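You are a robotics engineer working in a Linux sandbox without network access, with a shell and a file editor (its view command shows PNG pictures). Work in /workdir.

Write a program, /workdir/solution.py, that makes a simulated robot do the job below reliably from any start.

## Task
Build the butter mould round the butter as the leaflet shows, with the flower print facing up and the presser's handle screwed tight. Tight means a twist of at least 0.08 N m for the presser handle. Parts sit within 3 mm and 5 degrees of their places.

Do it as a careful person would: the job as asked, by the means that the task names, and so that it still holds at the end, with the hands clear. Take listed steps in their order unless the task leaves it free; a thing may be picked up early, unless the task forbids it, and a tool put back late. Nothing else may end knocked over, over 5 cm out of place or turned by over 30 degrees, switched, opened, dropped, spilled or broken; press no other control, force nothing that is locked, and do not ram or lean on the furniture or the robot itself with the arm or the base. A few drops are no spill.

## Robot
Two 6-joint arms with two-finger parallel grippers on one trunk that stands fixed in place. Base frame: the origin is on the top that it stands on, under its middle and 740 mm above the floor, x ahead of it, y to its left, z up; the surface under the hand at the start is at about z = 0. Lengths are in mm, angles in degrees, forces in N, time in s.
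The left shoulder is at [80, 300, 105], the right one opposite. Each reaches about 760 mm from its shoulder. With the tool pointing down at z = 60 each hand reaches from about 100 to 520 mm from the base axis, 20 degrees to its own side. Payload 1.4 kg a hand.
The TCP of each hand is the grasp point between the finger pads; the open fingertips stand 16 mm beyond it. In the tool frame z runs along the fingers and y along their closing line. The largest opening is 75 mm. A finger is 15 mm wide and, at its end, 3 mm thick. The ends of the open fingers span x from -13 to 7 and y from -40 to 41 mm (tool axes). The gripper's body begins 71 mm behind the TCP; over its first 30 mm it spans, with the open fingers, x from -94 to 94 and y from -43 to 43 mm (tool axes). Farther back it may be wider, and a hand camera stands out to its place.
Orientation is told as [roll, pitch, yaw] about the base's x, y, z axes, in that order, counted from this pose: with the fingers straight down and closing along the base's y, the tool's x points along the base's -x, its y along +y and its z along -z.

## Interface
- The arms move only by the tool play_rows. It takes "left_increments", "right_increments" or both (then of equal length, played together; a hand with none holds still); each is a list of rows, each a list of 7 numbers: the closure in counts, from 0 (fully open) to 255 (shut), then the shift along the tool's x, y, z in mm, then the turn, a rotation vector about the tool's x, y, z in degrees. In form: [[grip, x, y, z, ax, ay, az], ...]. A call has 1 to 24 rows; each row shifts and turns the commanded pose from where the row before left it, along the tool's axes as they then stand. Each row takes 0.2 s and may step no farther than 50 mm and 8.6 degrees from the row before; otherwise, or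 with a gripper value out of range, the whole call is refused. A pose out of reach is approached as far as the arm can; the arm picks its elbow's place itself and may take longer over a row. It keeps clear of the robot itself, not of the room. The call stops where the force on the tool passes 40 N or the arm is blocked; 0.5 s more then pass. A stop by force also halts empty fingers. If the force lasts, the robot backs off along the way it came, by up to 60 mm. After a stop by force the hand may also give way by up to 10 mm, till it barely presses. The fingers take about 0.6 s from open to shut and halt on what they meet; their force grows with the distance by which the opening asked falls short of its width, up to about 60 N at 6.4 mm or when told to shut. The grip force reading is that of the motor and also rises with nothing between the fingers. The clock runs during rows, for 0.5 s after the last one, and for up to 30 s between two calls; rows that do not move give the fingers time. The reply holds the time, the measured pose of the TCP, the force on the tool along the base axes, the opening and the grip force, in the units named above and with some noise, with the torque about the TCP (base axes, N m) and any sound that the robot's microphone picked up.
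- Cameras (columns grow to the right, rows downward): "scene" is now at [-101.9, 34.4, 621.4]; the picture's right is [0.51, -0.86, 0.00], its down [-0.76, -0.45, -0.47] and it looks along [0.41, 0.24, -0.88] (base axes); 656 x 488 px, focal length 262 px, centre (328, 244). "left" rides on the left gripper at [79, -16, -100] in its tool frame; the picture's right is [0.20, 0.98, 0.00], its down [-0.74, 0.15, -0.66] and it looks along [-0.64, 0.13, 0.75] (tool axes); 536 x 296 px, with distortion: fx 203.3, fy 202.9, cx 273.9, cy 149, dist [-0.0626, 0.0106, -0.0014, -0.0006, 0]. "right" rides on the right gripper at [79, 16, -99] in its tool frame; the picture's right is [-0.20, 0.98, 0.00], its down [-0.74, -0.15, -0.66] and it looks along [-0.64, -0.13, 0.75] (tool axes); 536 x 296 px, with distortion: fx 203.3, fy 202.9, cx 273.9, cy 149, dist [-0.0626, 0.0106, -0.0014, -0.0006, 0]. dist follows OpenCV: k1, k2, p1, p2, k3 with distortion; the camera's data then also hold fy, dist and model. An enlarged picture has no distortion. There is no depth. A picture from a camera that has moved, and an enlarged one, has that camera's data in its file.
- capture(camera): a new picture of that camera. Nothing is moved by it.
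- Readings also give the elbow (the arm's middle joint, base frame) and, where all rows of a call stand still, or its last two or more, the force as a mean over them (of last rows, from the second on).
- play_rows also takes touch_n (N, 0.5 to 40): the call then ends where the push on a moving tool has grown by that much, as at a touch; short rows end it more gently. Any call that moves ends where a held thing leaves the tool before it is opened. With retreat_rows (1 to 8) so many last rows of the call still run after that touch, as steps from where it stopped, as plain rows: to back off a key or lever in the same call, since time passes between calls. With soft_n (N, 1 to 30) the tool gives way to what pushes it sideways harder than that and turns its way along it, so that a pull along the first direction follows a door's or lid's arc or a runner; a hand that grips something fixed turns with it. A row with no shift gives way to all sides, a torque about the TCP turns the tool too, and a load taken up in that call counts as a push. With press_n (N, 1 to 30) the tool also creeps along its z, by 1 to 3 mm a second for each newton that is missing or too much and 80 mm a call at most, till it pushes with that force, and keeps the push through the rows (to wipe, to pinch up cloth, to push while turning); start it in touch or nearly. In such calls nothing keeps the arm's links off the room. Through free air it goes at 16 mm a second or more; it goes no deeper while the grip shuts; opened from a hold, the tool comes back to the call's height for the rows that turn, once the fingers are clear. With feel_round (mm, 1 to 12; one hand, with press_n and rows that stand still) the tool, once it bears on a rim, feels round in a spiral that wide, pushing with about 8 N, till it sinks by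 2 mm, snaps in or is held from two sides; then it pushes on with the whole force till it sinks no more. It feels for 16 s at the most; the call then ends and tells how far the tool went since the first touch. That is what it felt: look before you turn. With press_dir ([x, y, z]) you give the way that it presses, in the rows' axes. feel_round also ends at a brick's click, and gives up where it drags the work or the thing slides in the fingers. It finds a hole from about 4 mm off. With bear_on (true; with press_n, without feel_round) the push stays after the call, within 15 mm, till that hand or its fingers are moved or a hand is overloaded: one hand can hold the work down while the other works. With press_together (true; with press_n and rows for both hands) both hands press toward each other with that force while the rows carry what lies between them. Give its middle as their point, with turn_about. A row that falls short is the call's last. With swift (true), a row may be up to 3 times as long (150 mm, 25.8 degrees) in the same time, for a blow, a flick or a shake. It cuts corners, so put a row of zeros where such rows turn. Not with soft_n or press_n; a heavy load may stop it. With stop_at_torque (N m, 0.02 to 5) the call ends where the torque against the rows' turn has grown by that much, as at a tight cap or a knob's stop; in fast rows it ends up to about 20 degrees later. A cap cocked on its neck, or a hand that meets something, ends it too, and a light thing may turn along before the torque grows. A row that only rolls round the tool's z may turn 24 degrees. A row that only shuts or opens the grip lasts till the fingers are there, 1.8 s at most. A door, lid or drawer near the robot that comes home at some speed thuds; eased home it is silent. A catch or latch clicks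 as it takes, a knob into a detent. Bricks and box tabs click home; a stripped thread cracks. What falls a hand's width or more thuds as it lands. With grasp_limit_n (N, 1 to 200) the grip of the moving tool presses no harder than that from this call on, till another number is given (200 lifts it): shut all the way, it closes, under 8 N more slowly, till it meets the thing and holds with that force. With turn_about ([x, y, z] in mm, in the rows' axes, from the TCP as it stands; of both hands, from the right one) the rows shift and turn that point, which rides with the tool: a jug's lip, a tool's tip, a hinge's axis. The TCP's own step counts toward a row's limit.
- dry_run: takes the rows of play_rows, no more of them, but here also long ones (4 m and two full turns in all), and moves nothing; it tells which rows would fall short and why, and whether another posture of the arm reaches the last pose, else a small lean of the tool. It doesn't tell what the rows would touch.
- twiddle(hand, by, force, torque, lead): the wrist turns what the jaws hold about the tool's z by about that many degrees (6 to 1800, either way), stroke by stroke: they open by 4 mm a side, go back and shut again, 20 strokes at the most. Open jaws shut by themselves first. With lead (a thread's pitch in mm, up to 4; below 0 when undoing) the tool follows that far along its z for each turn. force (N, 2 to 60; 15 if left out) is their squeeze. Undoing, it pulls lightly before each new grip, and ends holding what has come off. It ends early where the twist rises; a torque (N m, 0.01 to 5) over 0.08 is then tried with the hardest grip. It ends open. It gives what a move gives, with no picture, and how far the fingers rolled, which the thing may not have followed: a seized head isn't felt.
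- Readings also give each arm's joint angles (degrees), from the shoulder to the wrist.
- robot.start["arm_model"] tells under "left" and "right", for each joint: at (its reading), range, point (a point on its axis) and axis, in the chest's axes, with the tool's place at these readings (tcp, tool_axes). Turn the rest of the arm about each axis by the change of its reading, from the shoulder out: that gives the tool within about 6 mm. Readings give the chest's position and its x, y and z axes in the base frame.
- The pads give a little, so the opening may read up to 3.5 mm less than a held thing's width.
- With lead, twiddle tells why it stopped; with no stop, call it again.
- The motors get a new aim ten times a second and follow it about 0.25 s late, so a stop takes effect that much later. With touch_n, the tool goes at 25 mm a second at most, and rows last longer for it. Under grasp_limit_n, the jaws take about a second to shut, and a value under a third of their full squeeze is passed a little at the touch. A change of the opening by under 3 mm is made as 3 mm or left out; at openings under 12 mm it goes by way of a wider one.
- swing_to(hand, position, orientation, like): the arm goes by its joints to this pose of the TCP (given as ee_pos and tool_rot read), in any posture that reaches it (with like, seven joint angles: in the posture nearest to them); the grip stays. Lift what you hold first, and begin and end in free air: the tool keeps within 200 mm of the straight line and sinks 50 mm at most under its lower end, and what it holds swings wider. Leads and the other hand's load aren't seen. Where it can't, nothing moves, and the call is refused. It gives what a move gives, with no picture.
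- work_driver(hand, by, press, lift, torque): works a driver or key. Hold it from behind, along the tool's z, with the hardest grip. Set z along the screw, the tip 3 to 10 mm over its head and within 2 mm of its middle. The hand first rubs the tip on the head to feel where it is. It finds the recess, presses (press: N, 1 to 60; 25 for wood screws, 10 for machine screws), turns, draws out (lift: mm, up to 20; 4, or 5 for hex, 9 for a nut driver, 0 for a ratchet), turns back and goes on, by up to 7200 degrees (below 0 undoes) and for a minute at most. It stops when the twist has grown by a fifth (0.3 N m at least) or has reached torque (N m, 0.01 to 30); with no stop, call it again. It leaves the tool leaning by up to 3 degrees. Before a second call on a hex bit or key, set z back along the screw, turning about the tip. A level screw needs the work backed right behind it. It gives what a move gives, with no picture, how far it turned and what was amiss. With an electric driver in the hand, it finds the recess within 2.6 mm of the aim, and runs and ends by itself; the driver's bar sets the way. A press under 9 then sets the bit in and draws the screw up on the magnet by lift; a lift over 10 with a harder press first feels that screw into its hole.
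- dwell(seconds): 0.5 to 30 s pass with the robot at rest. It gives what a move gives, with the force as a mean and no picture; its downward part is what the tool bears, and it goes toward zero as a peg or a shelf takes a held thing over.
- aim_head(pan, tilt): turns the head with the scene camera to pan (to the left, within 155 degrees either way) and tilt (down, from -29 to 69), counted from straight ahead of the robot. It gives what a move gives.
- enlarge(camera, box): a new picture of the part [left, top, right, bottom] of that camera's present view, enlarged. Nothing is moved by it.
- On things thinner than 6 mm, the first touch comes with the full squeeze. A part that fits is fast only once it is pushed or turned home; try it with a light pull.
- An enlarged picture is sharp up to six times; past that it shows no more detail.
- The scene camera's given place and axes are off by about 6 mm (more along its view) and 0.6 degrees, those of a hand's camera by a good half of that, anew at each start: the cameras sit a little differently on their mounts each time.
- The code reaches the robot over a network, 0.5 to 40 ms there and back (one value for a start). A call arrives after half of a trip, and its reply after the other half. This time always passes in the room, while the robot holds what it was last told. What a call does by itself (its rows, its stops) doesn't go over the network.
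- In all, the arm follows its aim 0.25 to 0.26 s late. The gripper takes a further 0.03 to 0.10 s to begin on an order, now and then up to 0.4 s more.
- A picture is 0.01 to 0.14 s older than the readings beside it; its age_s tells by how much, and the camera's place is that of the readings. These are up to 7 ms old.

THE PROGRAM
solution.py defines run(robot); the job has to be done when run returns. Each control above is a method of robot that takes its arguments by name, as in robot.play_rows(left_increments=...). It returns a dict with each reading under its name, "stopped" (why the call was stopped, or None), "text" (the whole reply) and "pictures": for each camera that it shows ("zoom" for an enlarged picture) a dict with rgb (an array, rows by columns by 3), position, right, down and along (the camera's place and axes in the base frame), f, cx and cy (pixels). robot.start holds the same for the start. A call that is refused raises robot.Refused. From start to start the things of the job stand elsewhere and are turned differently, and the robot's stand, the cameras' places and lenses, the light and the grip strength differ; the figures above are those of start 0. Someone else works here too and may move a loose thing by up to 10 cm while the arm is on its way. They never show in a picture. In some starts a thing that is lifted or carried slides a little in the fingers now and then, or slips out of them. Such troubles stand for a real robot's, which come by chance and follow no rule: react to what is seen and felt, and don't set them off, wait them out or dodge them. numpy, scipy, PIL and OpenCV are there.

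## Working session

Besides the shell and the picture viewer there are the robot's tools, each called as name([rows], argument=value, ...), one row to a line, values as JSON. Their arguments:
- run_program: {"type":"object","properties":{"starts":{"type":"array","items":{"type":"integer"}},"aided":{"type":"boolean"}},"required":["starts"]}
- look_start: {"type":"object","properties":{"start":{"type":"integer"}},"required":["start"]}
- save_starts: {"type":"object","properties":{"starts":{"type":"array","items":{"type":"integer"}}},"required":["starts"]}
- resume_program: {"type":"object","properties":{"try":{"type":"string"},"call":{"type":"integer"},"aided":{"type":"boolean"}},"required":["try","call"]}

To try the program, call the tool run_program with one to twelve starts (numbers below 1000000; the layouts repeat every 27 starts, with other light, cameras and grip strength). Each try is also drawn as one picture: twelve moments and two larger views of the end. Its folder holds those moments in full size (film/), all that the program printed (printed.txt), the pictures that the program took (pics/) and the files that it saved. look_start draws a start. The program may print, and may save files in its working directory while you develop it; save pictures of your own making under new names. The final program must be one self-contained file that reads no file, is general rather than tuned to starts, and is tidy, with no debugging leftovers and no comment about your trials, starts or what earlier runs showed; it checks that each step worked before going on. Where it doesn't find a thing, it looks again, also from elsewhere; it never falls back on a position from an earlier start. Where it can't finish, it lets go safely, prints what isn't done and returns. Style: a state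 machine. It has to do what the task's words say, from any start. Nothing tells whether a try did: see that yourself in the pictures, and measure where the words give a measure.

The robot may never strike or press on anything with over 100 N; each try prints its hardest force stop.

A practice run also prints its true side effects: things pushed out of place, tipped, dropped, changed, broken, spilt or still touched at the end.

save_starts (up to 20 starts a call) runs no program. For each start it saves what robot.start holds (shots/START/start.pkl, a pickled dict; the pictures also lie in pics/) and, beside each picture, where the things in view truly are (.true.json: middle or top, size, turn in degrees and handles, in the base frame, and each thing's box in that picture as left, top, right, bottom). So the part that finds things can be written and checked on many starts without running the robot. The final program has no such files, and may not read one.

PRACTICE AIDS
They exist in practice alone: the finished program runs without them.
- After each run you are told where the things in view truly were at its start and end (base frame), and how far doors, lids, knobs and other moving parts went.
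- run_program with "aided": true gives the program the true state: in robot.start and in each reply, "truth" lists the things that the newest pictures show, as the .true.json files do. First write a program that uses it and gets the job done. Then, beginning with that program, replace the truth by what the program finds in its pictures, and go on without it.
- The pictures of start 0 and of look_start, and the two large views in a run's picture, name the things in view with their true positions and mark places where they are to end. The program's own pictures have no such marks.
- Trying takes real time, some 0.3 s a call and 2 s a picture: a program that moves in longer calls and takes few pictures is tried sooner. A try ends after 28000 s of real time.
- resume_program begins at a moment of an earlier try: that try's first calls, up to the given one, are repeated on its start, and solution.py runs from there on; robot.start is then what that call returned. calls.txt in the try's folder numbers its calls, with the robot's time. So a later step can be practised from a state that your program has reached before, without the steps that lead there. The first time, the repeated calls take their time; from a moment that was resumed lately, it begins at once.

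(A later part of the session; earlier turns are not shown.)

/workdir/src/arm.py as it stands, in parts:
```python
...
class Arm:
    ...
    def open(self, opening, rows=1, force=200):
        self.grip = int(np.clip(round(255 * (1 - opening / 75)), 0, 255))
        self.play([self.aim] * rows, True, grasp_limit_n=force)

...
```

```bash
cd /workdir && wc -l src/*.py && cat build.py && cat f.sh && cat sub.py
```

```text
   139 src/arm.py
    49 src/explore_lib.py
   411 src/eyes.py
   124 src/find.py
    86 src/harness.py
    12 src/head.py
   595 src/job.py
   110 src/kin.py
   106 src/parts.py
   385 src/plan.py
   138 src/rummage.py
   181 src/shape.py
   194 src/vision.py
   160 src/world.py
    40 src/x1.py
    40 src/x2.py
    22 src/x3.py
  2792 total
import sys,re,os
# build.py final | dev [checkpoint [state [extra.py]]]
src=''.join(open(f'/workdir/src/{n}.py').read() for n in 'head kin shape vision find parts arm world rummage eyes plan job'.split())
a=sys.argv[1:]+[None]*4
if a[0]=='final':
    src=''.join(l for l in src.splitlines(True) if not re.match(r'\s*(trace|show|mark)\(',l))
else:
    src+=open('/workdir/src/harness.py').read()+f"RESUME={a[1] and a[1]!='-' and os.path.abspath(a[1])!r}\nENTER={(a[2] if a[2]!='-' else None)!r}\n"+(open(a[3]).read() if a[3] else '')
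open('/workdir/solution.py','w').write(src); compile(src,'solution.py','exec'); print(len(src.splitlines()),'lines')
#!/bin/bash
# f.sh RUN from to PATTERN [width]
echo "# $1"; grep -v ' travel \| == \| dry ' runs/$1/log.txt | awk -v a=$2 -v b=$3 '($1+0>=a && $1+0<=b)' | sed 's/  */ /g; s/\[ /[/g; s/np.float64//g' | grep "$4" | cut -c1-${5:-150}
def sub(f,a,b):
    f='/workdir/src/'+f+'.py' if '/' not in f else f
    s=open(f).read(); assert s.count(a)==1,(f,a,s.count(a)); open(f,'w').write(s.replace(a,b))
def between(f,a,b,new):
    f='/workdir/src/'+f+'.py'; s=open(f).read(); assert s.count(a)==1,(f,a,s.count(a)); i=s.index(a); j=s.index(b,i+1) if b else len(s)
    open(f,'w').write(s[:i]+new+s[j:])
```

```bash
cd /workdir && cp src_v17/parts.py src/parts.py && cat src/job.py
```

```text
# ---------------------------------------------------------------- the job

PARK = {"left": np.array([135.0, 55, 35, 28, 0, 0]), "right": np.array([-135.0, 55, 35, 28, 0, 0])}
OVERLOOK = [-15, 105, 78, 0]
OTHER = {"left": "right", "right": "left"}
HANDLE_SQUEEZE = 18.0
TIGHT = 0.11
PATIENCE = 12


class Job:
    """The state machine: each state is a method that returns the next state, or raises a Setback."""

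    def __init__(self, robot):
        self.robot = robot
        self.arms = {side: Arm(robot, side) for side in MOUNT}
        self.world = World(self.arms, robot.start)
        self.eyes = Eyes(robot, self.world)
        self.filled, self.trued, self.failed, self.twists = {}, set(), [], []
        self.leg = self.source = self.intent = self.trouble = self.gates = None
        self.setbacks = self.moves = self.progress = self.nudges = 0

    def run(self, state):
        while state:
            mark(self, state)
            try:
                state = state()
            except (Setback, self.robot.Refused) as trouble:
                trace("SETBACK", trouble)
                print(f"A step has not worked: {trouble}.")
                self.setbacks, self.trouble = self.setbacks + 1, trouble
                state = self.recover if self.setbacks < PATIENCE else self.give_up

    # ---- helpers

    @property
    def arm(self):
        return self.arms[self.leg.side]

    @property
    def kind(self):
        return kind_of(self.leg.name)

    def carrying(self):
        return self.leg is not None and self.leg.name in self.world.children(self.leg.side)

    def gripping(self):
        narrowest, width = 0.7 * self.leg.grip.width, self.leg.grip.width
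        return narrowest < self.arm.reading("opening") < width + 2.5 and self.arm.reading("finger_force") > 1

    def balls(self, side):
        held = [np.c_[apply(self.world.value[n], skin(kind_of(n))[:, :3]), skin(kind_of(n))[:, 3]]
                for n in self.world.children(side) if kind_of(n) in BULK]
        return np.concatenate([hand_balls(side, self.arms[side].reading("opening")), *held])

    def travel(self, side, q, speed=1.0):
        arm = self.arms[side]
        path = find_path(self.world, side, arm.q, q, self.balls(side))
        trace("travel", side, q, "none" if path is None else len(path))
        if path is None:
            raise Setback(f"the {side} arm has no clear way")
        arm.swing(path, speed)

    def rise(self, height):
        """Lift the hand, a little aside where the robot's body is in the way."""
        world, side = self.world, self.leg.side
        paths = [np.array([above(world, side, shift(*h * aside) @ world.pose(side), h) for h in np.linspace(3, height, 5)])
                 for aside in np.r_[[[0, 0]], circle(0, 0, 0.25, 8), circle(0, 0, 0.5, 8)]]
        self.arm.follow(max(paths, key=lambda qs: min(own_gap(side, qs[1:], self.balls(side)).min(), 8)), 0.3)

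    def hover(self, tool, height, speed):
        """Go over a pose of the tool; a hand whose camera leans under it is drawn back, as far as there is room, to see below."""
        world, side = self.world, self.leg.side
        back = -tool[:2, 2] * (tool[2, 0] < -0.45)
        qs = np.array([above(world, side, shift(*distance * back) @ tool, height) for distance in (80, 55, 30, 0)])
        room = np.minimum(Room(world).clearance(side, qs, self.balls(side)).min(1), 15)
        self.travel(side, qs[np.argmax(room + 10 * np.minimum(np.r_[world.leeway(side, qs[:-1]), 2], 2))], speed)

    def parked(self, side):
        return np.abs(self.arms[side].q - PARK[side]).max() < 5

    def park(self, side):
        if not self.parked(side):
            self.travel(side, PARK[side])

    def gauge(self, side):
        """Before an arm's first work, learn how far its readings are off from a look over the table, or else at the largest thing."""
        eyes = self.eyes
        places = [eyes.middle(name) for name in eyes.landmarks() if side not in self.trued]
        offsets = sorted((place - MOUNT[side] for place in places), key=lambda offset: not 240 < np.linalg.norm(offset) < 555)
        postures = [np.r_[np.clip(np.degrees(np.arctan2(y, x)), -60, 60), OVERLOOK, 0] for x, y, _ in offsets[:4]]
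        for q in postures + [lookout(self.world, [side], place, 0)[1] for place in places[:1]]:
            self.travel(side, q)
            if eyes.true_up(eyes.snap(side)):
                break
        self.trued.add(side)

    def seat(self, goal):
        """A part's place, going by how the mould really stands."""
        world, T = self.world, PLACES[goal]
        if kind_of(goal) in ("end", "yoke", "presser"):
            a, b = (apply(world.value[self.filled[side]] @ inv(PLACES[side]), [T[0, 3], PLACES[side][1, 3], 93])
                    for side in ("side A", "side B"))
            skew = np.degrees((b[0] - a[0]) / 64) if goal != "presser" else 0
            T = flat(*((a + b) / 2)[:2], skew) @ shift(-T[0, 3]) @ T
        if goal == "handle":
            return world.pose("presser") @ shift(z=BULK["presser"][2])
        return world.pose("base") @ T

    def target(self):
        return self.seat(self.leg.goal) @ self.leg.place if self.leg.goal else self.leg.place

    def misplacement(self):
        """Shift and turn of the part from its target, in the target's axes."""
        return untwist(inv(self.target()) @ self.world.pose(self.leg.name))

    def pick_posture(self, height):
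        """The posture that is this far back from the grip, along the fingers' way in."""
        leg, part = self.leg, self.source @ self.leg.spin
        way, skew = way_in(self.kind, part, leg.grip.T)[0], SKEW_OUT.get(self.kind) if np.isfinite(leg.grip.drop) else None
        return entering(self.world, leg.side, skew, shift(*height * (way - UP)) @ part, leg.grip.T, height)[0]

    def place_posture(self, height, offset=np.eye(4)):
        leg, skew = self.leg, SKEW_IN.get(self.kind) if self.leg.goal else None
        return entering(self.world, leg.side, skew, self.target() @ offset, inv(self.world.value[leg.name]), height)[0]

    def descend(self, height, speed):
        """Go to this height over the next gate, a side board at a slant that keeps it off the butter; tells how far off it ends."""
        gate, aside = self.gates[0], (height - 3) * (self.kind == "side")
        self.arm.follow([self.place_posture(gate + height, shift(y=aside))], speed, free=gate == GATES[self.kind][0])
        trace("  fk ", self.misplacement(), self.arm.aim - self.arm.q)
        return np.linalg.norm((self.misplacement()[:3] - [0, aside, gate + height]) * [1, 1, 0.3])

    def floor(self):
        """The height over its place at which a part is let go, so that the fingers touch nothing below."""
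        leg = self.leg
        tips = apply(inv(self.world.value[leg.name]), hand_balls(leg.side, leg.grip.width)[:TIPS, :3])
        deeper = BULK[self.kind][2] - leg.grip.depth - tips[:, 2].min()
        return np.clip(leg.grip.drop + deeper * (leg.grip.drop > 1), 0, max(GATES[self.kind][-1] - 3, 0))

    def watch(self):
        """Look at the carried part and the mould together, as a whole and close up."""
        leg, eyes = self.leg, self.eyes
        if not self.gripping():
            raise Setback(f"the {leg.name} has left the fingers")
        views = eyes.views(leg.side, leg.name)
        if leg.goal:
            eyes.note_mould(views)
        eyes.note_held(views, leg.name)
        show(self, views, "watch")
        trace("watch", self.misplacement(), "in hand", untwist(self.world.value[leg.name] @ leg.spin @ leg.grip.T))

    def see_flower(self, views):
        """A print plate that is taken to lie the right way up has to show its flower."""
        T = self.world.pose(self.leg.name)
        if self.kind == "plate" and T[2, 2] > 0.9 and not any(flowered(view, T) for view in views):
            self.eyes.lose(self.leg.name)
            raise Setback("the plate lies flower down")

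    def close(self):
        """Grip firmly; the butter is held by an opening just under its width, which squeezes it with a few newtons."""
        arm, width = self.arm, self.leg.grip.width
        if self.kind != "butter":
            return arm.shut(HANDLE_SQUEEZE if self.kind == "handle" else 200)
        may_lie_on_its_side = "butter" in self.eyes.fallen
        for opening in width - np.array([1.1] * may_lie_on_its_side + [1.9, 2.5, 3.1]):
            arm.open(width + 3)
            arm.open(opening, 4)
            trace("butter", opening, arm.reading("opening"), arm.reading("finger_force"))
            if arm.reading("finger_force") > 2.6:
                break

    def astray(self, goal, name):
        """How far a part is from a place, as a share of what the job allows; a side board has to be upright for the yokes."""
        kind, middle = kind_of(name), shift(z=BULK[kind_of(name)][2] / 2)
        T = inv(PLACES[goal] @ middle) @ self.world.value[name] @ middle
        off = min((untwist(T @ turn("z", spin)) for spin in SPINS.get(kind, [0, 180])), key=np.linalg.norm)
        trace("  off", name, off) if np.linalg.norm(off) < 20 else 0
        return max(np.linalg.norm(off[:3]) / 3, np.linalg.norm(off[3:]) / (3 if kind == "side" else 5))

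    def take_stock(self):
        """Which places are filled, going by where the parts were last seen; what is shut in by later parts has to stay."""
        world = self.world
        filled = {goal: name for goal, name in self.filled.items() if name in world.value and shut_in(world, name)}
        for goal in PLACES:
            allowed = (0.5 if goal == "butter" and "side" not in map(kind_of, world.children("base")) else 1) * (1 + self.setbacks / 10)
            for name in world.children("base"):
                if kind_of(name) == kind_of(goal) and self.astray(goal, name) < allowed:
                    filled[goal] = name
        self.filled = filled

    # ---- states: getting ready

    def wake(self):
        """Raise each hand, find its camera's true place by its fingers, and swing the arm out of the head's view."""
        for side, arm in self.arms.items():
            raised = np.array([-np.sign(MOUNT[side][1]) * 10, -5, 85, 20, 0, 0])
            arm.swing([arm.q - [0, 35, 0, 0, 0, 0], raised])
            for opening in (75, 25):
                arm.open(opening)
                self.eyes.note(self.eyes.snap(side), side, tries=4, least=(0.3, 0))
            trace("lens", side, untwist(inv(self.eyes.mount[side]) @ self.world.value[side + " camera"]))
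            arm.swing([np.r_[PARK[side][0], raised[1:]], PARK[side]])
        return self.survey

    def survey(self):
        for side in MOUNT:
            self.park(side)
        self.eyes.survey()
        self.take_stock()
        return self.choose

    def choose(self):
        """Plan the next move for the first step of the leaflet that is not done."""
        world = self.world
        wanting = [goal for goal in PLACES if goal not in self.filled]
        if not wanting:
            return self.finish
        kind = kind_of(wanting[0])
        names = [n for n in world.things() if kind_of(n) == kind and n not in self.filled.values()]
        names, held = [n for n in names if world.parent[n] == "base"] or names, None
        if self.carrying():
            names, held = [self.leg.name], self.leg.grip._replace(T=inv(world.value[self.leg.name]))
        elif self.eyes.missing():
            return self.rummage
        if not names or "base" not in world.value:
            return self.scout
        goals = {goal: self.seat(goal) for goal in wanting if kind_of(goal) == kind}
        leg = choose_leg(world, names, goals, self.leg and self.leg.side, self.eyes.bare, self.failed, held)
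        self.moves += 1
        if leg is None or self.moves > 3 * PATIENCE:
            raise Setback(f"the hands cannot bring the {kind} to its place")
        self.leg = leg._replace(place=inv(goals[leg.goal]) @ leg.place) if leg.goal else leg
        trace("LEG", leg.name, leg.side, leg.goal, "lean", np.degrees(np.arctan2(-leg.grip.T[2, 0], -leg.grip.T[2, 2])), leg.grip.T[:3, 3], leg.cost, leg.place[:3, 3], leg.grip.width)
        if held:
            return self.carry
        if not self.parked(OTHER[leg.side]):
            self.park(OTHER[leg.side])
        return self.approach if leg.side in self.trued else self.true_up

    def true_up(self):
        self.gauge(self.leg.side)
        return self.choose

    # ---- states: moving a part

    def approach(self):
        """Bring the hand over the part and find it with the hand's camera."""
        leg, world = self.leg, self.world
        self.source = world.pose(leg.name)
        self.intent = self.pick_posture(0)
        way, sunk = way_in(self.kind, self.source @ leg.spin, leg.grip.T)
        self.arm.open(leg.grip.width + leg.grip.slack)
        self.hover(shift(*sunk * way) @ self.source @ leg.spin @ leg.grip.T, 70, 1.0)
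        view = self.eyes.snap(leg.side)
        found = self.eyes.take_in(view, leg.name) or self.eyes.take_in(self.eyes.close_up(leg.name), leg.name)
        show(self, view, "approach")
        if not found:
            self.eyes.lose(leg.name, self.setbacks > 0)
            raise Setback(f"the {leg.name} is gone")
        moved = untwist(inv(self.source) @ world.pose(leg.name))
        if np.abs(moved).max() > 15:
            raise Setback(f"the {leg.name} has been moved")
        return self.grasp

    def grasp(self):
        """Look again from close by, come down round the part, grip it and lift it clear."""
        leg, world, arm, kind = self.leg, self.world, self.arm, self.kind
        self.source = world.pose(leg.name)
        sunk = way_in(kind, self.source @ leg.spin, leg.grip.T)[1]
        self.travel(leg.side, self.pick_posture(sunk + 12), 0.7)
        views = [self.eyes.snap(leg.side), self.eyes.snap(leg.side, apply(self.source @ leg.spin, leg.grip.T[:3, 3]), 80)]
        seen = self.eyes.recheck(views, leg.name, [(world.value[leg.name], spread([4, 3, 2.5, 1, 1, 2]), 0.1)], 1)
        show(self, views, "grasp")
        if not seen:
            raise Setback(f"the {leg.name} is not under the hand")
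        hemmed_in = "end" in map(kind_of, world.children("base")) and self.setbacks < 3
        if leg.goal and kind == "side" and np.abs(self.misplacement()[:3]).max() < (12 if hemmed_in else 3):
            return self.straighten
        self.source = world.pose(leg.name)
        self.see_flower(views)
        arm.settle(self.pick_posture(sunk + 8), 3)
        arm.follow([self.pick_posture(h) for h in np.linspace(sunk + 3, 3, 4)], 0.3)
        arm.settle(self.pick_posture(0.7), 2)
        off = untwist(inv(world.pose(leg.side)) @ self.source @ leg.spin @ leg.grip.T)
        self.close()
        trace("grasp", off, arm.reading("opening"), arm.reading("finger_force"))
        if not self.gripping():
            arm.open(leg.grip.width + leg.grip.slack)
            raise Setback(f"the fingers missed the {leg.name}")
        lift, on_stud = max(entry_of(world, leg.name) + CLEAR, 20), world.parent[leg.name] == "presser"
< truncated lines 294-304 >
...leg, self.world, self.arm
        self.source = self.target()
        arm.open(50)
        arm.follow([self.pick_posture(h) for h in np.linspace(leg.grip.depth + 10, 4, 5)], 0.2)
        arm.open(0, 12, 4)
        world.put(leg.name, inv(world.pose(leg.side)) @ self.source, seated("side"), leg.side)
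        return self.release

    def carry(self):
        leg, world, kind = self.leg, self.world, self.kind
        self.gates = list(GATES[kind]) if leg.goal else [0]
        self.intent = self.place_posture(leg.grip.drop if leg.goal else 0)
        aside = shift(y=20) if leg.goal and kind == "side" else np.eye(4)
        self.hover(self.target() @ aside @ inv(world.value[leg.name]), self.gates[0] + 35, 0.7)
        if not self.gripping():
            raise Setback(f"the {leg.name} has left the fingers")
        view, expected = self.eyes.snap(leg.side), self.target()
        if leg.goal and not (self.eyes.take_in(view, "base") or self.eyes.take_in(self.eyes.close_up("base"), "base")):
            raise Setback("the base is not under the hand")
        show(self, view, "carry")
        if np.abs(untwist(inv(expected) @ self.target())).max() > 15:
            raise Setback("the base has been moved")
        if not leg.goal:
            return self.set_down
        self.descend(14, 0.4)
        return self.line_up

    def set_down(self):
        arm = self.arm
        arm.follow([self.place_posture(12)], 0.4)
        self.watch()
        arm.follow([self.place_posture(h) for h in (6, 2)], 0.15)
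        arm.follow([self.place_posture(-2)], 0.08, free=False)
        trace("down", self.misplacement())
        return self.release

    def line_up(self):
        """Come down to just over the next gate, by sight."""
        self.watch()
        for height in (7, 3, 3, 3, 3):
            for _ in range(3):
                if self.descend(height, 0.1) < 0.2 * height:
                    break
            self.watch()
            if height == 3 and np.hypot(*self.misplacement()[:2]) < 0.9:
                break
        return self.release if self.kind == "butter" else self.push

    def push(self):
        """Press the part lightly through the gate, feeling round if it bears on the rim."""
        leg, arm, gate = self.leg, self.arm, self.gates[0]
        depth, through = max(gate - 7, self.floor() - 2), max(gate - 2.5, self.floor() + 1.5)
        bias = np.zeros(2)
        for size in (0, 1.0, 2.0, 3.0):
            if size:
                phases = np.arange(21) * np.pi / 3
                heights = gate + np.interp(phases, [2, 10], [2.5, -3.5])
                arm.play(arm.leading([self.place_posture(h, shift(*bias + size * np.sin([a / 3, a]))) for h, a in zip(heights, phases)]))
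            arm.follow([self.place_posture(h, shift(*bias)) for h in np.linspace(gate + (-3.5 if size else 1), depth, 3)], 0.06, free=False)
            trace("pushed", size, self.misplacement(), arm.reading("force"))
            if self.misplacement()[2] > through:
                bias = np.clip(bias - 0.7 * self.misplacement()[:2], -2, 2)
                self.watch()
            if self.misplacement()[2] <= through:
                break
        else:
            raise Setback(f"the {leg.name} does not go in")
        self.gates.pop(0)
        if self.kind == "handle":
            self.twists = []
            return self.screw
        floor = self.gates[0] + 10 if self.gates else self.floor()
        if depth > floor:
            arm.follow([self.place_posture(h) for h in np.linspace(depth, floor, 6)], 0.2, free=False)
        if self.gates:
            return self.line_up
        self.watch()
        return self.level if self.kind == "end" else self.release

    def level(self):
        """An end board is let go low enough not to jolt the sides, yet with the fingertips over the butter."""
        height = self.floor() + 0.7
        for spare in (2, 3, 9, 9):
            excess = self.misplacement()[2] - self.floor()
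            trace("level", excess, self.floor(), self.misplacement())
            if -0.5 < excess < spare:
                break
            height -= np.clip(excess - 0.7, -3, 3) / 3
            self.arm.follow([self.place_posture(height)], 0.06, free=False)
        return self.release

    def release(self):
        leg, world, arm, kind = self.leg, self.world, self.arm, self.kind
        hold, T = inv(world.value[leg.name]), world.pose(leg.name)
        x, y, _, _, _, yaw = self.misplacement() * (kind == "butter")
        if kind != "butter":
            arm.relax()
            trace("  relaxed", untwist(inv(T) @ world.pose(leg.name))[:3])
            arm.shut(8)
        arm.open(leg.grip.width + 3.5, force=8)
        trace("  opened", untwist(inv(T) @ world.pose(leg.name))[:3], arm.reading("opening"))
        arm.open(leg.grip.width + (7 if leg.grip.width < 20 and leg.goal else min(leg.grip.slack, 14)))
        if leg.goal:
            world.put(leg.name, inv(world.pose("base")) @ self.target() @ flat(x, y, yaw), seated(kind), "base")
        else:
            self.eyes.stand(leg.name, shift(*(T - leg.place)[:2, 3]) @ leg.place, (3, 3, 3))
        skew, (way, sunk) = SKEW_IN.get(kind) if leg.goal else None, way_in(kind, T, hold)
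        arm.follow([entering(world, leg.side, skew, shift(*h * (way - UP) * (not leg.goal)) @ T, hold, h)[0]
                    for h in np.linspace(2, sunk + 10, 4)], 0.25)
        return self.check

    def check(self):
        """See from two heights that the part sits where it belongs, and that those before it still do."""
        leg, world, eyes, seen = self.leg, self.world, self.eyes, set()
        for height in (0, 55):
            if height:
                self.rise(height)
            views = eyes.views(leg.side, leg.name, 90 + height)
            if leg.goal:
                seen |= eyes.note_mould(views, leg.name)
            elif eyes.weigh(views, leg.name, 1) > 0.4:
                seen.add(leg.name)
            show(self, views, "check")
        if leg.goal == "butter":
            self.park(leg.side)
            eyes.refit(eyes.close_up("butter"), "butter")
        trace("CHECK", leg.name, leg.name in seen, self.misplacement())
        gone = [name for name in (world.children("base") if leg.goal else [leg.name]) if name not in seen]
        for name in gone:
            eyes.lose(name)
        if gone:
            raise Setback(f"the {gone[0]} is not where it was put")
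        self.see_flower(views[:2])
        self.take_stock()
        if leg.goal and leg.goal not in self.filled:
            raise Setback(f"the {leg.name} does not sit right")
        if len(self.filled) > self.progress:
            self.progress, self.setbacks, self.moves, self.failed = len(self.filled), 0, 0, []
        return self.choose

    # ---- states: the handle

    def tight(self):
        """Whether the twist has risen clearly over that of free turning, in each of the last two steps and over the last four."""
        rise = [reading - min(np.median(self.twists), 0.09) for reading in self.twists[-4:]]
        return len(rise) > 1 and min(rise[-2:]) > TIGHT and sum(rise) > 4 * TIGHT

    def screw(self):
        """Turn the handle clockwise round the mould's middle, step by step, as far as the wrist goes or till it is tight."""
        world, arm, side = self.world, self.arm, self.leg.side
        height, axis = self.misplacement()[2], apply(world.pose("base"), PLACES["handle"][:3, 3])
        tool = pose(self.target()[:3, :3], axis + (height + (-2.5 if height > 8 else 0.5)) * UP) @ inv(world.value["handle"])
        for _ in range(2):
            arm.follow([world.joints_for(side, tool)], 0.1, free=False)
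        for angle in range(10, screw_sweep(world, side, about(axis, -10) @ tool, axis, 1.5) + 11, 10):
            arm.play(arm.leading(world.joints_for(side, about(axis, [5 - angle, -angle]) @ tool)), slipping=True)
            self.twists.append(arm.reading("torque")[2])
            if self.tight():
                break
        trace("stroke", height, len(self.twists), np.int_(100 * np.array(self.twists[-8:])), arm.reading("force"), arm.reading("finger_force"), (world.pose("handle")[:3, 3] - axis))
        arm.relax()
        arm.open(72)
        world.put("handle", shift(z=BULK["presser"][2] + height), spread([0.3, 0.3, 1.5, 1, 1, 0]), "presser")
        world.put("presser", PLACES["presser"], spread([1.5, 1.2, 0.2, 0.3, 0.3, 1.5]), "base")
        return self.regrip

    def regrip(self):
        """Swing the open fingers back round the handle, see how it sits, and grip it anew unless it is tight and central."""
        world, eyes, arm, side = self.world, self.eyes, self.arm, self.leg.side
        spins, grips = turn("z", np.arange(0, 360, 10.0)), [grip for grip in GRIPS["handle"] if grip.T[2, 2] < -0.7]
        stud, axis = self.seat("handle"), self.seat("handle")[:3, 3]
        tools = stud @ shift(z=self.misplacement()[2]) @ spins[:, None] @ np.array([grip.T for grip in grips])
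        k, g = np.unravel_index((screw_sweep(world, side, tools, axis) - 250 * tools[..., 2, 2]).argmax(), tools.shape[:2])
        now = world.pose(side)
        back = wrap(yaw_of(tools[k, g]) - yaw_of(now) - 90) + 90
        path = [about(axis, back * t) @ blend(now, about(axis, -back) @ tools[k, g], t) for t in np.linspace(0.1, 1, 10)]
        arm.follow(world.joints_for(side, np.array(path)), 0.8)
        views = eyes.views(side, "handle", 90)
        eyes.note_mould(views, "presser")
        seen = eyes.weigh(views, "handle", 1) > 0.35
        show(self, views, "regrip")
        if not seen:
            eyes.lose("handle")
            raise Setback("the handle has come off the stud")
        self.leg = self.leg._replace(grip=grips[g], spin=np.eye(4), place=spins[k])
        height, aside = self.misplacement()[2], np.hypot(*world.value["presser"][:2, 3])
        trace("regrip", height, "lean", np.degrees(np.arccos(-grips[g].T[2, 2])), back, self.tight(), untwist(world.value["presser"]))
        if self.tight() and height < 2.5:
            self.nudges += 1
            if aside < 1.6 + 0.3 * self.nudges:
                self.filled["handle"] = "handle"
                self.rise(45)
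                return self.choose
        elif self.tight() or len(self.twists) > 250:
            self.twists = []
            raise Setback("the handle does not screw down")
        arm.settle(world.joints_for(side, self.target() @ shift(z=height) @ grips[g].T), 1.5)
        off = untwist(inv(world.pose(side)) @ self.target() @ shift(z=height) @ grips[g].T)
        self.close()
        world.put("handle", twist(off * [1, 0, 1, 0, 1, 0]) @ inv(grips[g].T), spread([0.5] * 6), side)
        return self.screw

    # ---- states: after a setback, and the end

    def recover(self):
        """Get the hand clear, take stock of what it holds, and doubt what has been seen."""
        leg, world = self.leg, self.world
        if leg is None:
            return self.survey
        if self.intent is not None:
            self.failed.append((leg.side, self.intent))
            self.intent = None
        if self.carrying() and not self.gripping():
            self.eyes.lose(leg.name)
        if not self.carrying() and self.arm.reading("opening") > 4 and self.arm.reading("finger_force") > 1:
            self.arm.open(self.arm.reading("opening") + 8, 3, 8)
        world.loosen(leg.side, spread(2 * SLACK))
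        self.arm.unlearn()
        if self.setbacks % 4 == 3 and not self.carrying():
            world.unsettle(leg.side)
            self.trued.discard(leg.side)
        if world.pose(leg.side)[2, 3] < 230 and not self.parked(leg.side):
            self.rise(50)
        return self.choose if self.carrying() else self.survey

    def rummage(self):
        """Find a part that has fallen, however it lies: with the head and, from two sides, with a hand."""
        world, eyes, name = self.world, self.eyes, self.eyes.missing()[0]
        (place, reach), span = eyes.lost[name], 2 * BULK[kind_of(name)][0]
        eyes.widen(name)
        for side in MOUNT:
            self.park(side)
        clues, hunch = [eyes.clues(eyes.snap("scene", place, 2 * reach + span), name)], place
        seats = [world.pose("base") @ T for goal, T in PLACES.items() if kind_of(goal) == kind_of(name) and "base" in world.value]
        for look in range(3):
            poses = Rummage(world, kind_of(name), clues, hunch, 90 if look else reach).poses(seats)
            hunch, before = (poses[0] @ centre(kind_of(name)))[:3, 3], hunch
            trace("RUMMAGE", name, look, hunch)
            if look and np.linalg.norm(hunch - before) < 60 * look:
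                break
            side, clues = lookout(world, MOUNT, hunch, 0)[0], clues[:1]
            self.park(OTHER[side])
            self.gauge(side)
            self.arms[side].open(75)
            for aside in (-70, 70):
                self.travel(*lookout(world, [side], hunch, aside))
                clues.append(eyes.clues(eyes.snap(side), name))
        views = [eyes.snap(side), eyes.snap(side, hunch, span + 70)]
        found = eyes.adopt(views, name, poses)
        show(self, views[1], "rummage")
        if not found:
            raise Setback(f"the {name} is not to be found")
        self.take_stock()
        return self.choose

    def scout(self):
        """Look for what is missing from elsewhere: with each hand, and with the head as the arms move out of its way."""
        world, eyes = self.world, self.eyes
        known = len(world.value)
        for side in MOUNT:
            self.park(OTHER[side])
            self.gauge(side)
            for heading in np.sign(MOUNT[side][1]) * np.array([110, 60, 10, -40]):
                self.travel(side, np.r_[heading, OVERLOOK, (75, 0, -75)[self.setbacks % 3]])
                for view in (eyes.snap("scene"), eyes.anchor(eyes.snap(side))):
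                    eyes.discover(view, self.setbacks > 0)
                if len(world.value) > known:
                    return self.survey
        raise Setback("a part is nowhere in sight")

    def finish(self):
        for side in MOUNT:
            self.park(side)
        print("The mould is built and its handle is tight.")

    def give_up(self):
        """Put back what is held, take the hands away and tell what is not done."""
        print(f"Not done: {', '.join(goal for goal in PLACES if goal not in self.filled) or 'parking'} ({self.trouble}).")
        steps = []
        if self.carrying() and self.gripping():
            if np.abs(self.misplacement()[:3]).max() > 15:
                self.leg = self.leg._replace(goal=None, place=self.source)
                steps += [self.carry, self.set_down]
            steps += [self.arm.touch_down, self.release]
        for step in steps + [partial(self.park, side) for side in MOUNT]:
            with suppress(Setback, self.robot.Refused):
                step()


def run(robot):
    job = Job(robot)
    job.run(job.wake)
```

```bash
cd /workdir && cat src/arm.py src/harness.py
```

```text
# ---------------------------------------------------------------- driving an arm

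DRAG = np.array([0.3, 0.7, 0.7, 0.5, 0.5, 0.5])
LAG_DOUBT = np.array([np.diag([d, 0.4 * d]) ** 2 for d in DRAG])


class Setback(Exception):
    """A step has not worked."""


class Arm:
    """One arm: what it is told, where it reads, and how far its soft joints trail their aim."""

    def __init__(self, robot, side):
        self.robot, self.side, self.reply = robot, side, robot.start
        self.q = inverse(side, tool_pose(robot.start, side))
        self.aim, self.way, self.grip, self.adrift = self.q.copy(), np.zeros(6), 0, False
        self.lag, self.lag_cov = np.c_[np.zeros(6), DRAG], LAG_DOUBT.copy()

    def reading(self, name):
        return self.reply[f"{self.side}_{name}"]

    def rows(self, aims, longest=np.inf, widest=np.inf):
        poses, rows = forward(self.side, np.r_[[self.aim], aims]), []
        for A, B in zip(poses, poses[1:]):
            step = untwist(inv(A) @ B)
            parts = int(max(np.linalg.norm(step[:3]) / longest, np.linalg.norm(step[3:]) / widest)) + 1
            stops = [blend(A, B, k / parts) for k in range(parts + 1)]
            rows += [[self.grip, *untwist(inv(a) @ b).tolist()] for a, b in zip(stops, stops[1:])]
        return rows

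    def play(self, aims, slipping=False, **options):
        """A row to each set of joint angles; where the fingers are expected to slip, that is no setback."""
        aims = np.clip(aims, 0.1 - HIGH, HIGH - 0.1)
        rows = self.rows(aims, 49, 8.5)
        for first in range(0, len(rows), 24):
            self.reply = self.robot.play_rows(**{self.side + "_increments": rows[first:first + 24]}, **options)
            self.q = inverse(self.side, tool_pose(self.reply, self.side))
            if self.reply["stopped"]:
                self.aim, self.way = self.q, np.zeros(6)
                if slipping and "left the tool" in self.reply["stopped"]:
                    return
                raise Setback(f"the arm {self.reply['stopped'].split(';')[0]}")
            if "out of reach" in self.reply["text"]:
                self.aim, self.way, self.adrift = self.q + self.lag[:, 0], np.zeros(6), True
                if np.linalg.norm((forward(self.side, self.aim) - forward(self.side, aims[-1]))[:3, 3]) < 5:
                    return
                raise Setback(f"the {self.side} arm fell short")
        self.aim = aims[-1]

    def take_aim(self):
        """After a row has fallen short, tell the arm anew where to be, so that the next rows start from a known pose."""
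        T = forward(self.side, self.aim) @ inv(DOWN)
        with suppress(self.robot.Refused):
            self.reply = self.robot.swing_to(hand=self.side, position=T[:3, 3].tolist(), like=list(self.reading("joint angles")),
                                             orientation=Rotation.from_matrix(T[:3, :3]).as_euler("xyz", degrees=True).tolist())
            self.q, self.adrift = inverse(self.side, tool_pose(self.reply, self.side)), False

    def leading(self, path):
        """Aims that lie ahead of the path by each joint's sag and friction."""
        aims, anchor = [], self.q.copy()
        for q in path:
            moves = np.abs(q - anchor) > 0.15 * DRAG
            self.way = np.where(moves, np.sign(q - anchor), self.way)
            anchor = np.where(moves, q, anchor)
            aims.append(q + self.lag[:, 0] + self.way * self.lag[:, 1])
        return aims

    def follow(self, path, speed=1.0, free=True):
        """Ease along joint angles; a move through free air also teaches the joints' lag."""
        path = np.r_[[self.q], path]
        poses = forward(self.side, path)
        steps = np.array([untwist(inv(A) @ B) for A, B in zip(poses, poses[1:])])
        cost = np.maximum(np.linalg.norm(steps[:, :3], axis=1) / 40, np.linalg.norm(steps[:, 3:], axis=1) / 7) / speed
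        along = np.r_[0, np.cumsum(cost + 1e-9)]
        count = np.arange(int(along[-1] + 2.2))
        pace = np.cumsum(np.minimum(np.minimum(count + 1, count[::-1] + 0.6) / 2.5, 1.0))
        rows = np.stack([np.interp(pace / pace[-1] * along[-1], along, joint) for joint in path.T], 1)
        before = self.q
        self.play(self.leading(rows))
        if free:
            self.learn(before)

    def settle(self, q, within):
        """Creep to these joint angles, and again if the soft joints leave the tool farther off than so many mm."""
        for _ in range(3):
            self.follow([q], 0.1)
            if np.linalg.norm((forward(self.side, q) - forward(self.side, self.q))[:3, 3]) < within:
                break

    def learn(self, before):
        travel = min(np.linalg.norm(self.q - before) / 40, 1.5)
        for j in range(6):
            self.lag_cov[j] += np.diag([0.6, 0.2]) ** 2 * DRAG[j] ** 2 * (travel ** 2 + 0.02)
            h = np.array([1.0, self.way[j]])
            short = self.aim[j] - self.q[j] - h @ self.lag[j]
            if abs(self.q[j] - before[j]) > 0.15 * DRAG[j] or short * self.way[j] > 0:
                gain = self.lag_cov[j] @ h / (h @ self.lag_cov[j] @ h + (0.15 * DRAG[j]) ** 2)
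                self.lag[j] += gain * short
                self.lag_cov[j] -= np.outer(gain, h @ self.lag_cov[j])
        self.lag = np.clip(self.lag, np.outer(DRAG, [-4, 0.2]), np.outer(DRAG, [4, 2.5]))

    def unlearn(self):
        """Doubt the lag again, as a move that met something has taught it wrongly."""
        self.lag[:, 1], self.lag_cov = np.minimum(self.lag[:, 1], DRAG), LAG_DOUBT.copy()

    def swing(self, stops, speed=1.0):
        """Through sets of joint angles, straight in the joints."""
        stops = [self.q, *stops]
        self.follow(np.concatenate([between(a, b, 3.0)[1:] for a, b in zip(stops, stops[1:])]), speed)
        if self.adrift:
            self.take_aim()

    def touch_down(self):
        """Go straight down till what is held meets something."""
        T = forward(self.side, self.aim)
        self.play([inverse(self.side, shift(z=-drop) @ T) for drop in np.arange(2, max(T[2, 3], 3), 10)], touch_n=6)

    def relax(self):
        """Stop pressing: aim at where the arm is."""
        self.way = np.zeros(6)
        self.play([self.q + self.lag[:, 0]])

    def open(self, opening, rows=1, force=200):
        self.grip = int(np.clip(round(255 * (1 - opening / 75)), 0, 255))
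        self.play([self.aim] * rows, True, grasp_limit_n=force)

    def shut(self, force):
        self.open(0, 3, force)


def folded(q):
    return np.r_[q[0], -10, 90, 35, 0, q[5]]


def between(a, b, step):
    return np.linspace(a, b, int(np.abs(np.subtract(b, a)).max() / step) + 2)


# ================================================================ development harness
import pickle, os, time, traceback
np.set_printoptions(precision=2, suppress=True, linewidth=200)
LOG = open("log.txt", "w")
os.makedirs("ov", exist_ok=True); os.makedirs("ck", exist_ok=True)
class Counted:
    def __init__(s, robot, n=0): s._r, s.n, s.t = robot, n, 0
    def __getattr__(s, k):
        v = getattr(s._r, k)
        if k in ("start", "Refused"): return v
        def call(**kw):
            s.n += 1; r = v(**kw); s.t = r.get("time_s", s.t)
            if r.get("stopped"): trace("STOPPED", k, r["stopped"])
            if "out of reach" in r.get("text", ""): trace("STOPPED reach", r["text"].split("out of reach")[1][:150].replace("\n", " "))
            snd = r.get("sound") or r.get("sounds")
            if snd: trace("SOUND", snd)
            elif any(w in r.get("text", "") for w in ("hear", "sound", "thud", "click", "crack")): trace("TEXT", r["text"][-300:])
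            if "truth" in r: log_truth(r["truth"])
            return r
        return call
KNOWN = []
SHORT = {"butter mould base": "base", "flower print plate": "plate", "chilled butter block": "butter", "grooved side board": "side", "end board": "end", "clamping yoke": "yoke", "presser plate": "presser", "presser handle": "handle"}
def log_truth(things):
    things = things["things"] if isinstance(things, dict) else things
    now = [(SHORT.get(t["name"], t["name"]), *map(int, t["centre"]), int(t["yaw"]), int(t["tilt"])) for t in things]
    new = [t for t in now if t not in KNOWN]
    names = [t[0] for t in now]
    KNOWN[:] = [t for t in KNOWN if t not in now and names.count(t[0]) < (2 if t[0] in ("side", "end", "yoke") else 1)][-30:] + now
    if new: trace(" TRUTH", *["%s(%d,%d,%d y%d t%d)" % t for t in new])
ROBOT = None
def trace(*a):
    print(f"{ROBOT.n:4d} {ROBOT.t:5.0f}", *[f"{x:.2f}" if isinstance(x, (float, np.floating)) else x for x in a], file=LOG, flush=True)
def show(job, view, label, num=None):
    if isinstance(view, list):
        for k, v in enumerate(view): show(job, v, label, ROBOT.n - len(view) + 1 + k)
        return compare(job, label)
    num = num or ROBOT.n
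    w = job.world; view.T = w.pose(view.camera); k = 1.5
    im = cv2.resize(view.rgb, None, fx=k, fy=k, interpolation=cv2.INTER_CUBIC)
    names = [n for n in w.things() if n not in SCENERY and np.linalg.norm(w.pose(n)[:3, 3] - view.T[:3, 3]) < (450 if view.camera != "scene camera" else 2000)]
    for n in names + ([kind_of(view.camera)] if label == "fingers" else []):
        s = Samples(w.shape(n), w.pose(n), view, w.surroundings(view, [n]), 7.0)
        if not len(s.edge): continue
        off, tr = s.offsets(w.pose(n), 2.5)
        for p, o, t in zip(s.pixels, off, tr):
            c = (0, 255, 0) if abs(o) < 0.8 and t > .3 else ((0, 200, 255) if t > .3 else (255, 0, 255))
            cv2.circle(im, tuple(np.round(((p + .5) * k - .5) * 16).astype(int).tolist()), 14, c, -1, cv2.LINE_AA, 4)
    cv2.putText(im, f"{num} {label}", (4, 16), 0, 0.55, (255, 255, 0), 2)
    cv2.imwrite(f"ov/{num:04d}.jpg", im[..., ::-1], [cv2.IMWRITE_JPEG_QUALITY, 88])
def compare(job, label):
    base = [t for t in KNOWN if t[0] == "base"]; name = job.leg.name
    if base and job.leg.goal and name in job.world.value:
        B = job.world.pose("base"); yaw = yaw_of(B) + wrap(base[-1][4] - yaw_of(B), 180)
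        est = apply(inv(B) @ job.world.pose(name), [0, 0, 14.5 if name == "presser" else BULK[kind_of(name)][2] / 2])
        d = [(est - apply(inv(flat(*base[-1][1:3], yaw, 3)), t[1:4]), t[5]) for t in KNOWN if t[0] == kind_of(name)]
        if d: e, tilt = min(d[-2:], key=lambda x: np.linalg.norm(x[0])); trace("  ERR", label, kind_of(name), e, "tilt", float(np.degrees(np.arccos(min(job.world.pose(name)[2, 2], 1)))), tilt)
class Saver(pickle.Pickler):
    def persistent_id(s, o):
        if o is ROBOT: return "ROBOT"
        if isinstance(o, type) and globals().get(o.__name__) is o: return o.__name__
class Loader(pickle.Unpickler):
    def persistent_load(s, k): return globals()[k]
def mark(job, state):
    trace("==", state.__name__, job.leg.name if job.leg else "")
    for v in [job.eyes.table, *job.eyes.lens.values()]:
        if v is not None: v.slopes = {}
    if job.eyes.table is not None: job.eyes.table.maps = {k: job.eyes.table.maps[k] for k in ("table", "top")}; job.eyes.table.colour = None
    for v in job.eyes.lens.values(): v.colour = v.rgb = None
    for a in job.arms.values(): a.reply = {k: v for k, v in a.reply.items() if k != "pictures"}
    if state.__name__ in CHECKPOINTS:
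        with open(f"ck/{ROBOT.n:04d}.pkl", "wb") as f: Saver(f).dump((job, state.__name__, ROBOT.n))
CHECKPOINTS = ("choose", "line_up", "push", "screw", "check", "grasp", "give_up", "carry", "recover", "regrip")
def run(robot):
    global ROBOT
    ROBOT = Counted(robot); t0 = time.time()
    try:
        if RESUME:
            job, state, ROBOT.n = Loader(open(RESUME, "rb")).load()
            job.run(getattr(job, ENTER or state))
        else:
            job = Job(ROBOT); job.run(job.wake)
    except Exception:
        trace(traceback.format_exc()); print(traceback.format_exc()[-600:])
    trace("END real", time.time() - t0, "cpu", time.process_time())
```

```bash
cd /workdir && for s in 313 315; do ./f.sh 066_start$s 0 9999 " butter 4\|SETBACK\|STOPPED\|grasp\|SOUND\|TEXT" 160 | head -70; done; ls runs/066_start313
```

```text
# 066_start313
 38 51 ERR grasp plate [-1.43 0.13 0.04] tilt 0.01 0
 43 57 grasp [-0.67 -0.73 0.1 0.11 -0.05 -0.17] 49.20 51.90
 45 61 STOPPED play_rows stopped in row 11 (left hand): the held thing left the tool; the commanded pose is now the measured one
 45 61 SETBACK the arm stopped in row 11 (left hand): the held thing left the tool
 75 99 ERR grasp plate [0.44 0.43 0.56] tilt 8.59 9
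 79 104 grasp [-0.27 -0.61 0.41 0.22 0.03 0.04] 48.80 51.90
 118 134 ERR grasp butter [0.17 -1.02 0.7 ] tilt 0.14 0
 127 146 STOPPED play_rows stopped in row 2 (left hand): the held thing left the tool; the commanded pose is now the measured one
 127 146 butter 45.10 44.60 6.60
 127 146 grasp [2.91 -0.76 2.75 -0.05 -0.14 -0.42] 44.60 6.60
 156 181 SETBACK the butter does not sit right
 175 196 ERR grasp butter [2.37 1.19 3.9 ] tilt 1.77 0
 180 202 butter 45.10 45.40 3.90
 180 202 grasp [0.22 -0.6 1.25 -0.07 0.16 0.14] 45.40 3.90
 213 235 SETBACK the butter does not sit right
 232 250 ERR grasp butter [2.63 1.29 3.75] tilt 1.67 0
 237 256 STOPPED play_rows stopped in row 4 (left hand): the held thing left the tool; the commanded pose is now the measured one
 237 256 butter 45.10 45.20 0.10
 239 258 butter 44.50 44.00 0.10
 241 260 butter 43.90 44.00 0.00
 241 260 grasp [-0.58 -0.36 0.42 -0.03 -0.14 0.04] 44.00 0.00
 242 261 SETBACK the fingers missed the butter
 266 289 ERR grasp butter [1.81 -1.46 0.35] tilt 0.32 0
 271 296 butter 45.10 45.20 0.00
 273 298 butter 44.50 44.00 0.00
 275 301 butter 43.90 44.00 0.10
 275 301 grasp [0.02 0.42 1.13 0.05 0.09 -0.08] 44.00 0.10
 276 302 SETBACK the fingers missed the butter
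 298 328 ERR grasp butter [0.6 -0.15 -0.53] tilt 6.87 0
 298 328 SETBACK the butter is not under the hand
 320 355 ERR grasp butter [2.13 1.31 3.34] tilt 7.78 0
 325 361 butter 45.10 45.20 1.20
 327 363 butter 44.50 44.80 2.30
 329 366 butter 43.90 44.20 3.00
 329 366 grasp [-0.46 -0.02 1.1 0.14 -0.09 -0.15] 44.20 3.00
 330 367 STOPPED play_rows stopped in row 3 (left hand): the held thing left the tool; the commanded pose is now the measured one
 330 367 SETBACK the arm stopped in row 3 (left hand): the held thing left the tool
# 066_start315
 33 50 ERR grasp plate [-0.88 -2.5 0.18] tilt 0.02 0
 37 56 grasp [-0.16 0.32 0.44 -0.14 -0.22 -0.04] 49.10 58.80
 77 92 ERR grasp butter [2. 1.27 2.25] tilt 0.26 0
 82 98 butter 45.10 45.40 3.60
 82 98 grasp [-0.77 0.71 0.28 -0.12 -0.04 -0.25] 45.40 3.60
 112 134 SETBACK the butter does not sit right
 131 147 ERR grasp butter [1.36 0.19 2.59] tilt 2.76 0
 136 153 STOPPED play_rows stopped in row 2 (right hand): the held thing left the tool; the commanded pose is now the measured one
 136 153 butter 45.10 44.60 9.30
 136 153 grasp [0.06 -0.48 0.7 -0.24 0.1 -0.13] 44.60 9.30
 173 189 SETBACK the butter does not sit right
 192 203 ERR grasp butter [1.24 0.26 2.41] tilt 2.61 0
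 197 209 butter 45.10 45.70 5.90
 197 209 grasp [-0.22 0.21 1.23 -0.02 -0.18 -0.33] 45.70 5.90
 198 210 STOPPED play_rows stopped in row 4 (right hand): the held thing left the tool; the commanded pose is now the measured one
 198 210 SETBACK the arm stopped in row 4 (right hand): the held thing left the tool
 226 240 SETBACK the butter does not sit right
 245 253 ERR grasp butter [1.21 0.63 2.12] tilt 2.87 0
 250 259 STOPPED play_rows stopped in row 4 (right hand): the held thing left the tool; the commanded pose is now the measured one
 250 259 butter 45.10 44.60 0.00
 252 261 butter 44.50 44.60 0.10
 254 264 butter 43.90 43.70 0.10
 254 264 grasp [-0.47 0.04 0.6 -0.19 -0.1 -0.04] 43.70 0.10
 255 265 SETBACK the fingers missed the butter
 277 289 ERR grasp butter [-2.12 0.72 1.66] tilt 2.13 0
 282 296 butter 45.10 44.80 0.00
 284 298 butter 44.50 44.80 0.10
 286 300 butter 43.90 43.70 0.20
 286 300 grasp [-0.36 0.1 -0.44 0.13 -0.02 -0.12] 43.70 0.20
 287 301 SETBACK the fingers missed the butter
calls.txt
ck
film
film.png
log.txt
ov
pics
printed.txt
solution.py
```

```bash
cd /workdir && cat runs/066_start313/printed.txt | head -30; sed -n '120,130p;232,243p' runs/066_start313/calls.txt | cut -c1-260; ./f.sh 066_start313 228 245 "." 200; ls runs/066_start313/ov | tr '\n' ' '
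```

```text
A step has not worked: the arm stopped in row 11 (left hand): the held thing left the tool.
A step has not worked: the butter does not sit right.
A step has not worked: the butter does not sit right.
A step has not worked: the fingers missed the butter.
A step has not worked: the fingers missed the butter.
A step has not worked: the butter is not under the hand.
A step has not worked: the arm stopped in row 3 (left hand): the held thing left the tool.
Not done: butter, side A, side B, end A, end B, yoke A, yoke B, presser, handle (the arm stopped in row 3 (left hand): the held thing left the tool).
120 137.1 s play_rows
121 138.3 s play_rows
122 140.1 s play_rows
123 141.0 s play_rows
124 142.1 s play_rows
125 143.3 s play_rows
126 144.2 s play_rows
127 145.8 s play_rows
128 147.1 s play_rows
129 152.0 s play_rows
130 152.0 s capture
232 249.7 s enlarge
233 251.3 s play_rows
234 252.8 s play_rows
235 253.7 s play_rows
236 254.7 s play_rows
237 255.7 s play_rows
238 256.4 s play_rows
239 257.9 s play_rows
240 258.7 s play_rows
241 260.2 s play_rows
242 261.2 s play_rows
243 262.9 s play_rows
# 066_start313
 229 248 note l rack 0.71 0.56 158 0.15 [0.49 -0.11 -0.38 -0.04 -0.02 -0. ] True
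 229 248 note l handle 0.81 0.82 15 0.11 [0.47 -0.3 -0.08 0.02 0.07 -0.02] True
 229 248 note l base 0.65 0.55 91 0.45 [-0.06 -0.37 -0.03 0.05 0.02 -0.05] True
 232 250 note l butter 0.77 0.54 35 3.14 [-1.49 -1.14 -3.12 0.5 1.03 -0.49] True
 232 250 note l butter 0.91 0.79 70 3.40 [0.27 -0.21 -1.18 0.16 -0.83 0.39] True
 232 250 MISHAP butter [0.82] [-1.56 -1.09 -2.99 0.7 0.2 -0.16]
 232 250 ERR grasp butter [2.63 1.29 3.75] tilt 1.67 0
 237 256 STOPPED play_rows stopped in row 4 (left hand): the held thing left the tool; the commanded pose is now the measured one
 237 256 TRUTH butter(296,127,64 y154 t0)
 237 256 butter 45.10 45.20 0.10
 239 258 butter 44.50 44.00 0.10
 241 260 butter 43.90 44.00 0.00
 241 260 grasp [-0.58 -0.36 0.42 -0.03 -0.14 0.04] 44.00 0.00
 242 261 SETBACK the fingers missed the butter
0035.jpg 0037.jpg 0038.jpg 0069.jpg 0072.jpg 0074.jpg 0075.jpg 0082.jpg 0084.jpg 0085.jpg 0086.jpg 0088.jpg 0089.jpg 0090.jpg 0094.jpg 0095.jpg 0096.jpg 0098.jpg 0099.jpg 0100.jpg 0106.jpg 0107.jpg 0108.jpg 0110.jpg 0111.jpg 0112.jpg 0115.jpg 0117.jpg 0118.jpg 0130.jpg 0132.jpg 0133.jpg 0134.jpg 0136.jpg 0137.jpg 0138.jpg 0141.jpg 0142.jpg 0143.jpg 0147.jpg 0148.jpg 0149.jpg 0151.jpg 0152.jpg 0153.jpg 0172.jpg 0174.jpg 0175.jpg 0183.jpg 0185.jpg 0186.jpg 0187.jpg 0189.jpg 0190.jpg 0191.jpg 0193.jpg 0194.jpg 0195.jpg 0198.jpg 0199.jpg 0200.jpg 0204.jpg 0205.jpg 0206.jpg 0208.jpg 0209.jpg 0210.jpg 0229.jpg 0231.jpg 0232.jpg 0263.jpg 0265.jpg 0266.jpg 0295.jpg 0297.jpg 0298.jpg 0317.jpg 0319.jpg 0320.jpg 
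```

```bash
cd /workdir && for r in runs/0[456]*_start*; do [ -f $r/log.txt ] && grep -H " butter 4[0-9]\.[0-9][0-9] " $r/log.txt; done | sed 's/runs\///; s/\/log.txt://' | awk '{print $1,$2,$5,$6,$7}' > tmp/bgrips.txt; wc -l tmp/bgrips.txt; python3 - <<'E'
import numpy as np
rows=[l.split() for l in open('/workdir/tmp/bgrips.txt')]
a=np.array([[float(x) for x in r[2:]] for r in rows])
for ask in np.unique(a[:,0]):
    m=a[:,0]==ask
    print(ask,m.sum(),'opening',np.percentile(a[m,1],[0,10,50,90,100]),'force',np.percentile(a[m,2],[0,10,50,90,97,100]))
print([ (r[0],r[1],r[3],r[4]) for r in rows if float(r[4])>7.5])
print([ (r[0],r[1],r[2],r[3],r[4]) for r in rows if float(r[4])<1])
E
```

```text
202 tmp/bgrips.txt
43.9 5 opening [43.7  43.7  44.   44.12 44.2 ] force [0.    0.04  0.1   1.88  2.664 3.   ]
44.5 5 opening [44.  44.  44.6 44.8 44.8] force [0.    0.04  0.1   1.42  2.036 2.3  ]
45.1 192 opening [43.6 44.4 45.2 45.4 45.8] force [ 0.   3.3  4.2  7.3  8.1 12.1]
[('040_start54', '125', '44.10', '7.90'), ('040_start79', '112', '44.30', '8.10'), ('062_start263', '95', '44.20', '7.70'), ('062_start282', '149', '44.30', '7.60'), ('063_start276', '184', '44.20', '7.90'), ('063_start280', '159', '44.70', '12.10'), ('066_start298', '188', '44.60', '8.50'), ('066_start307', '150', '44.20', '7.80'), ('066_start307', '211', '44.10', '8.00'), ('066_start307', '274', '44.40', '8.10'), ('066_start307', '337', '43.60', '11.30'), ('066_start315', '136', '44.60', '9.30'), ('066_start316', '320', '45.50', '8.40')]
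[('066_start313', '237', '45.10', '45.20', '0.10'), ('066_start313', '239', '44.50', '44.00', '0.10'), ('066_start313', '241', '43.90', '44.00', '0.00'), ('066_start313', '271', '45.10', '45.20', '0.00'), ('066_start313', '273', '44.50', '44.00', '0.00'), ('066_start313', '275', '43.90', '44.00', '0.10'), ('066_start315', '250', '45.10', '44.60', '0.00'), ('066_start315', '252', '44.50', '44.60', '0.10'), ('066_start315', '254', '43.90', '43.70', '0.10'), ('066_start315', '282', '45.10', '44.80', '0.00'), ('066_start315', '284', '44.50', '44.80', '0.10'), ('066_start315', '286', '43.90', '43.70', '0.20')]
```

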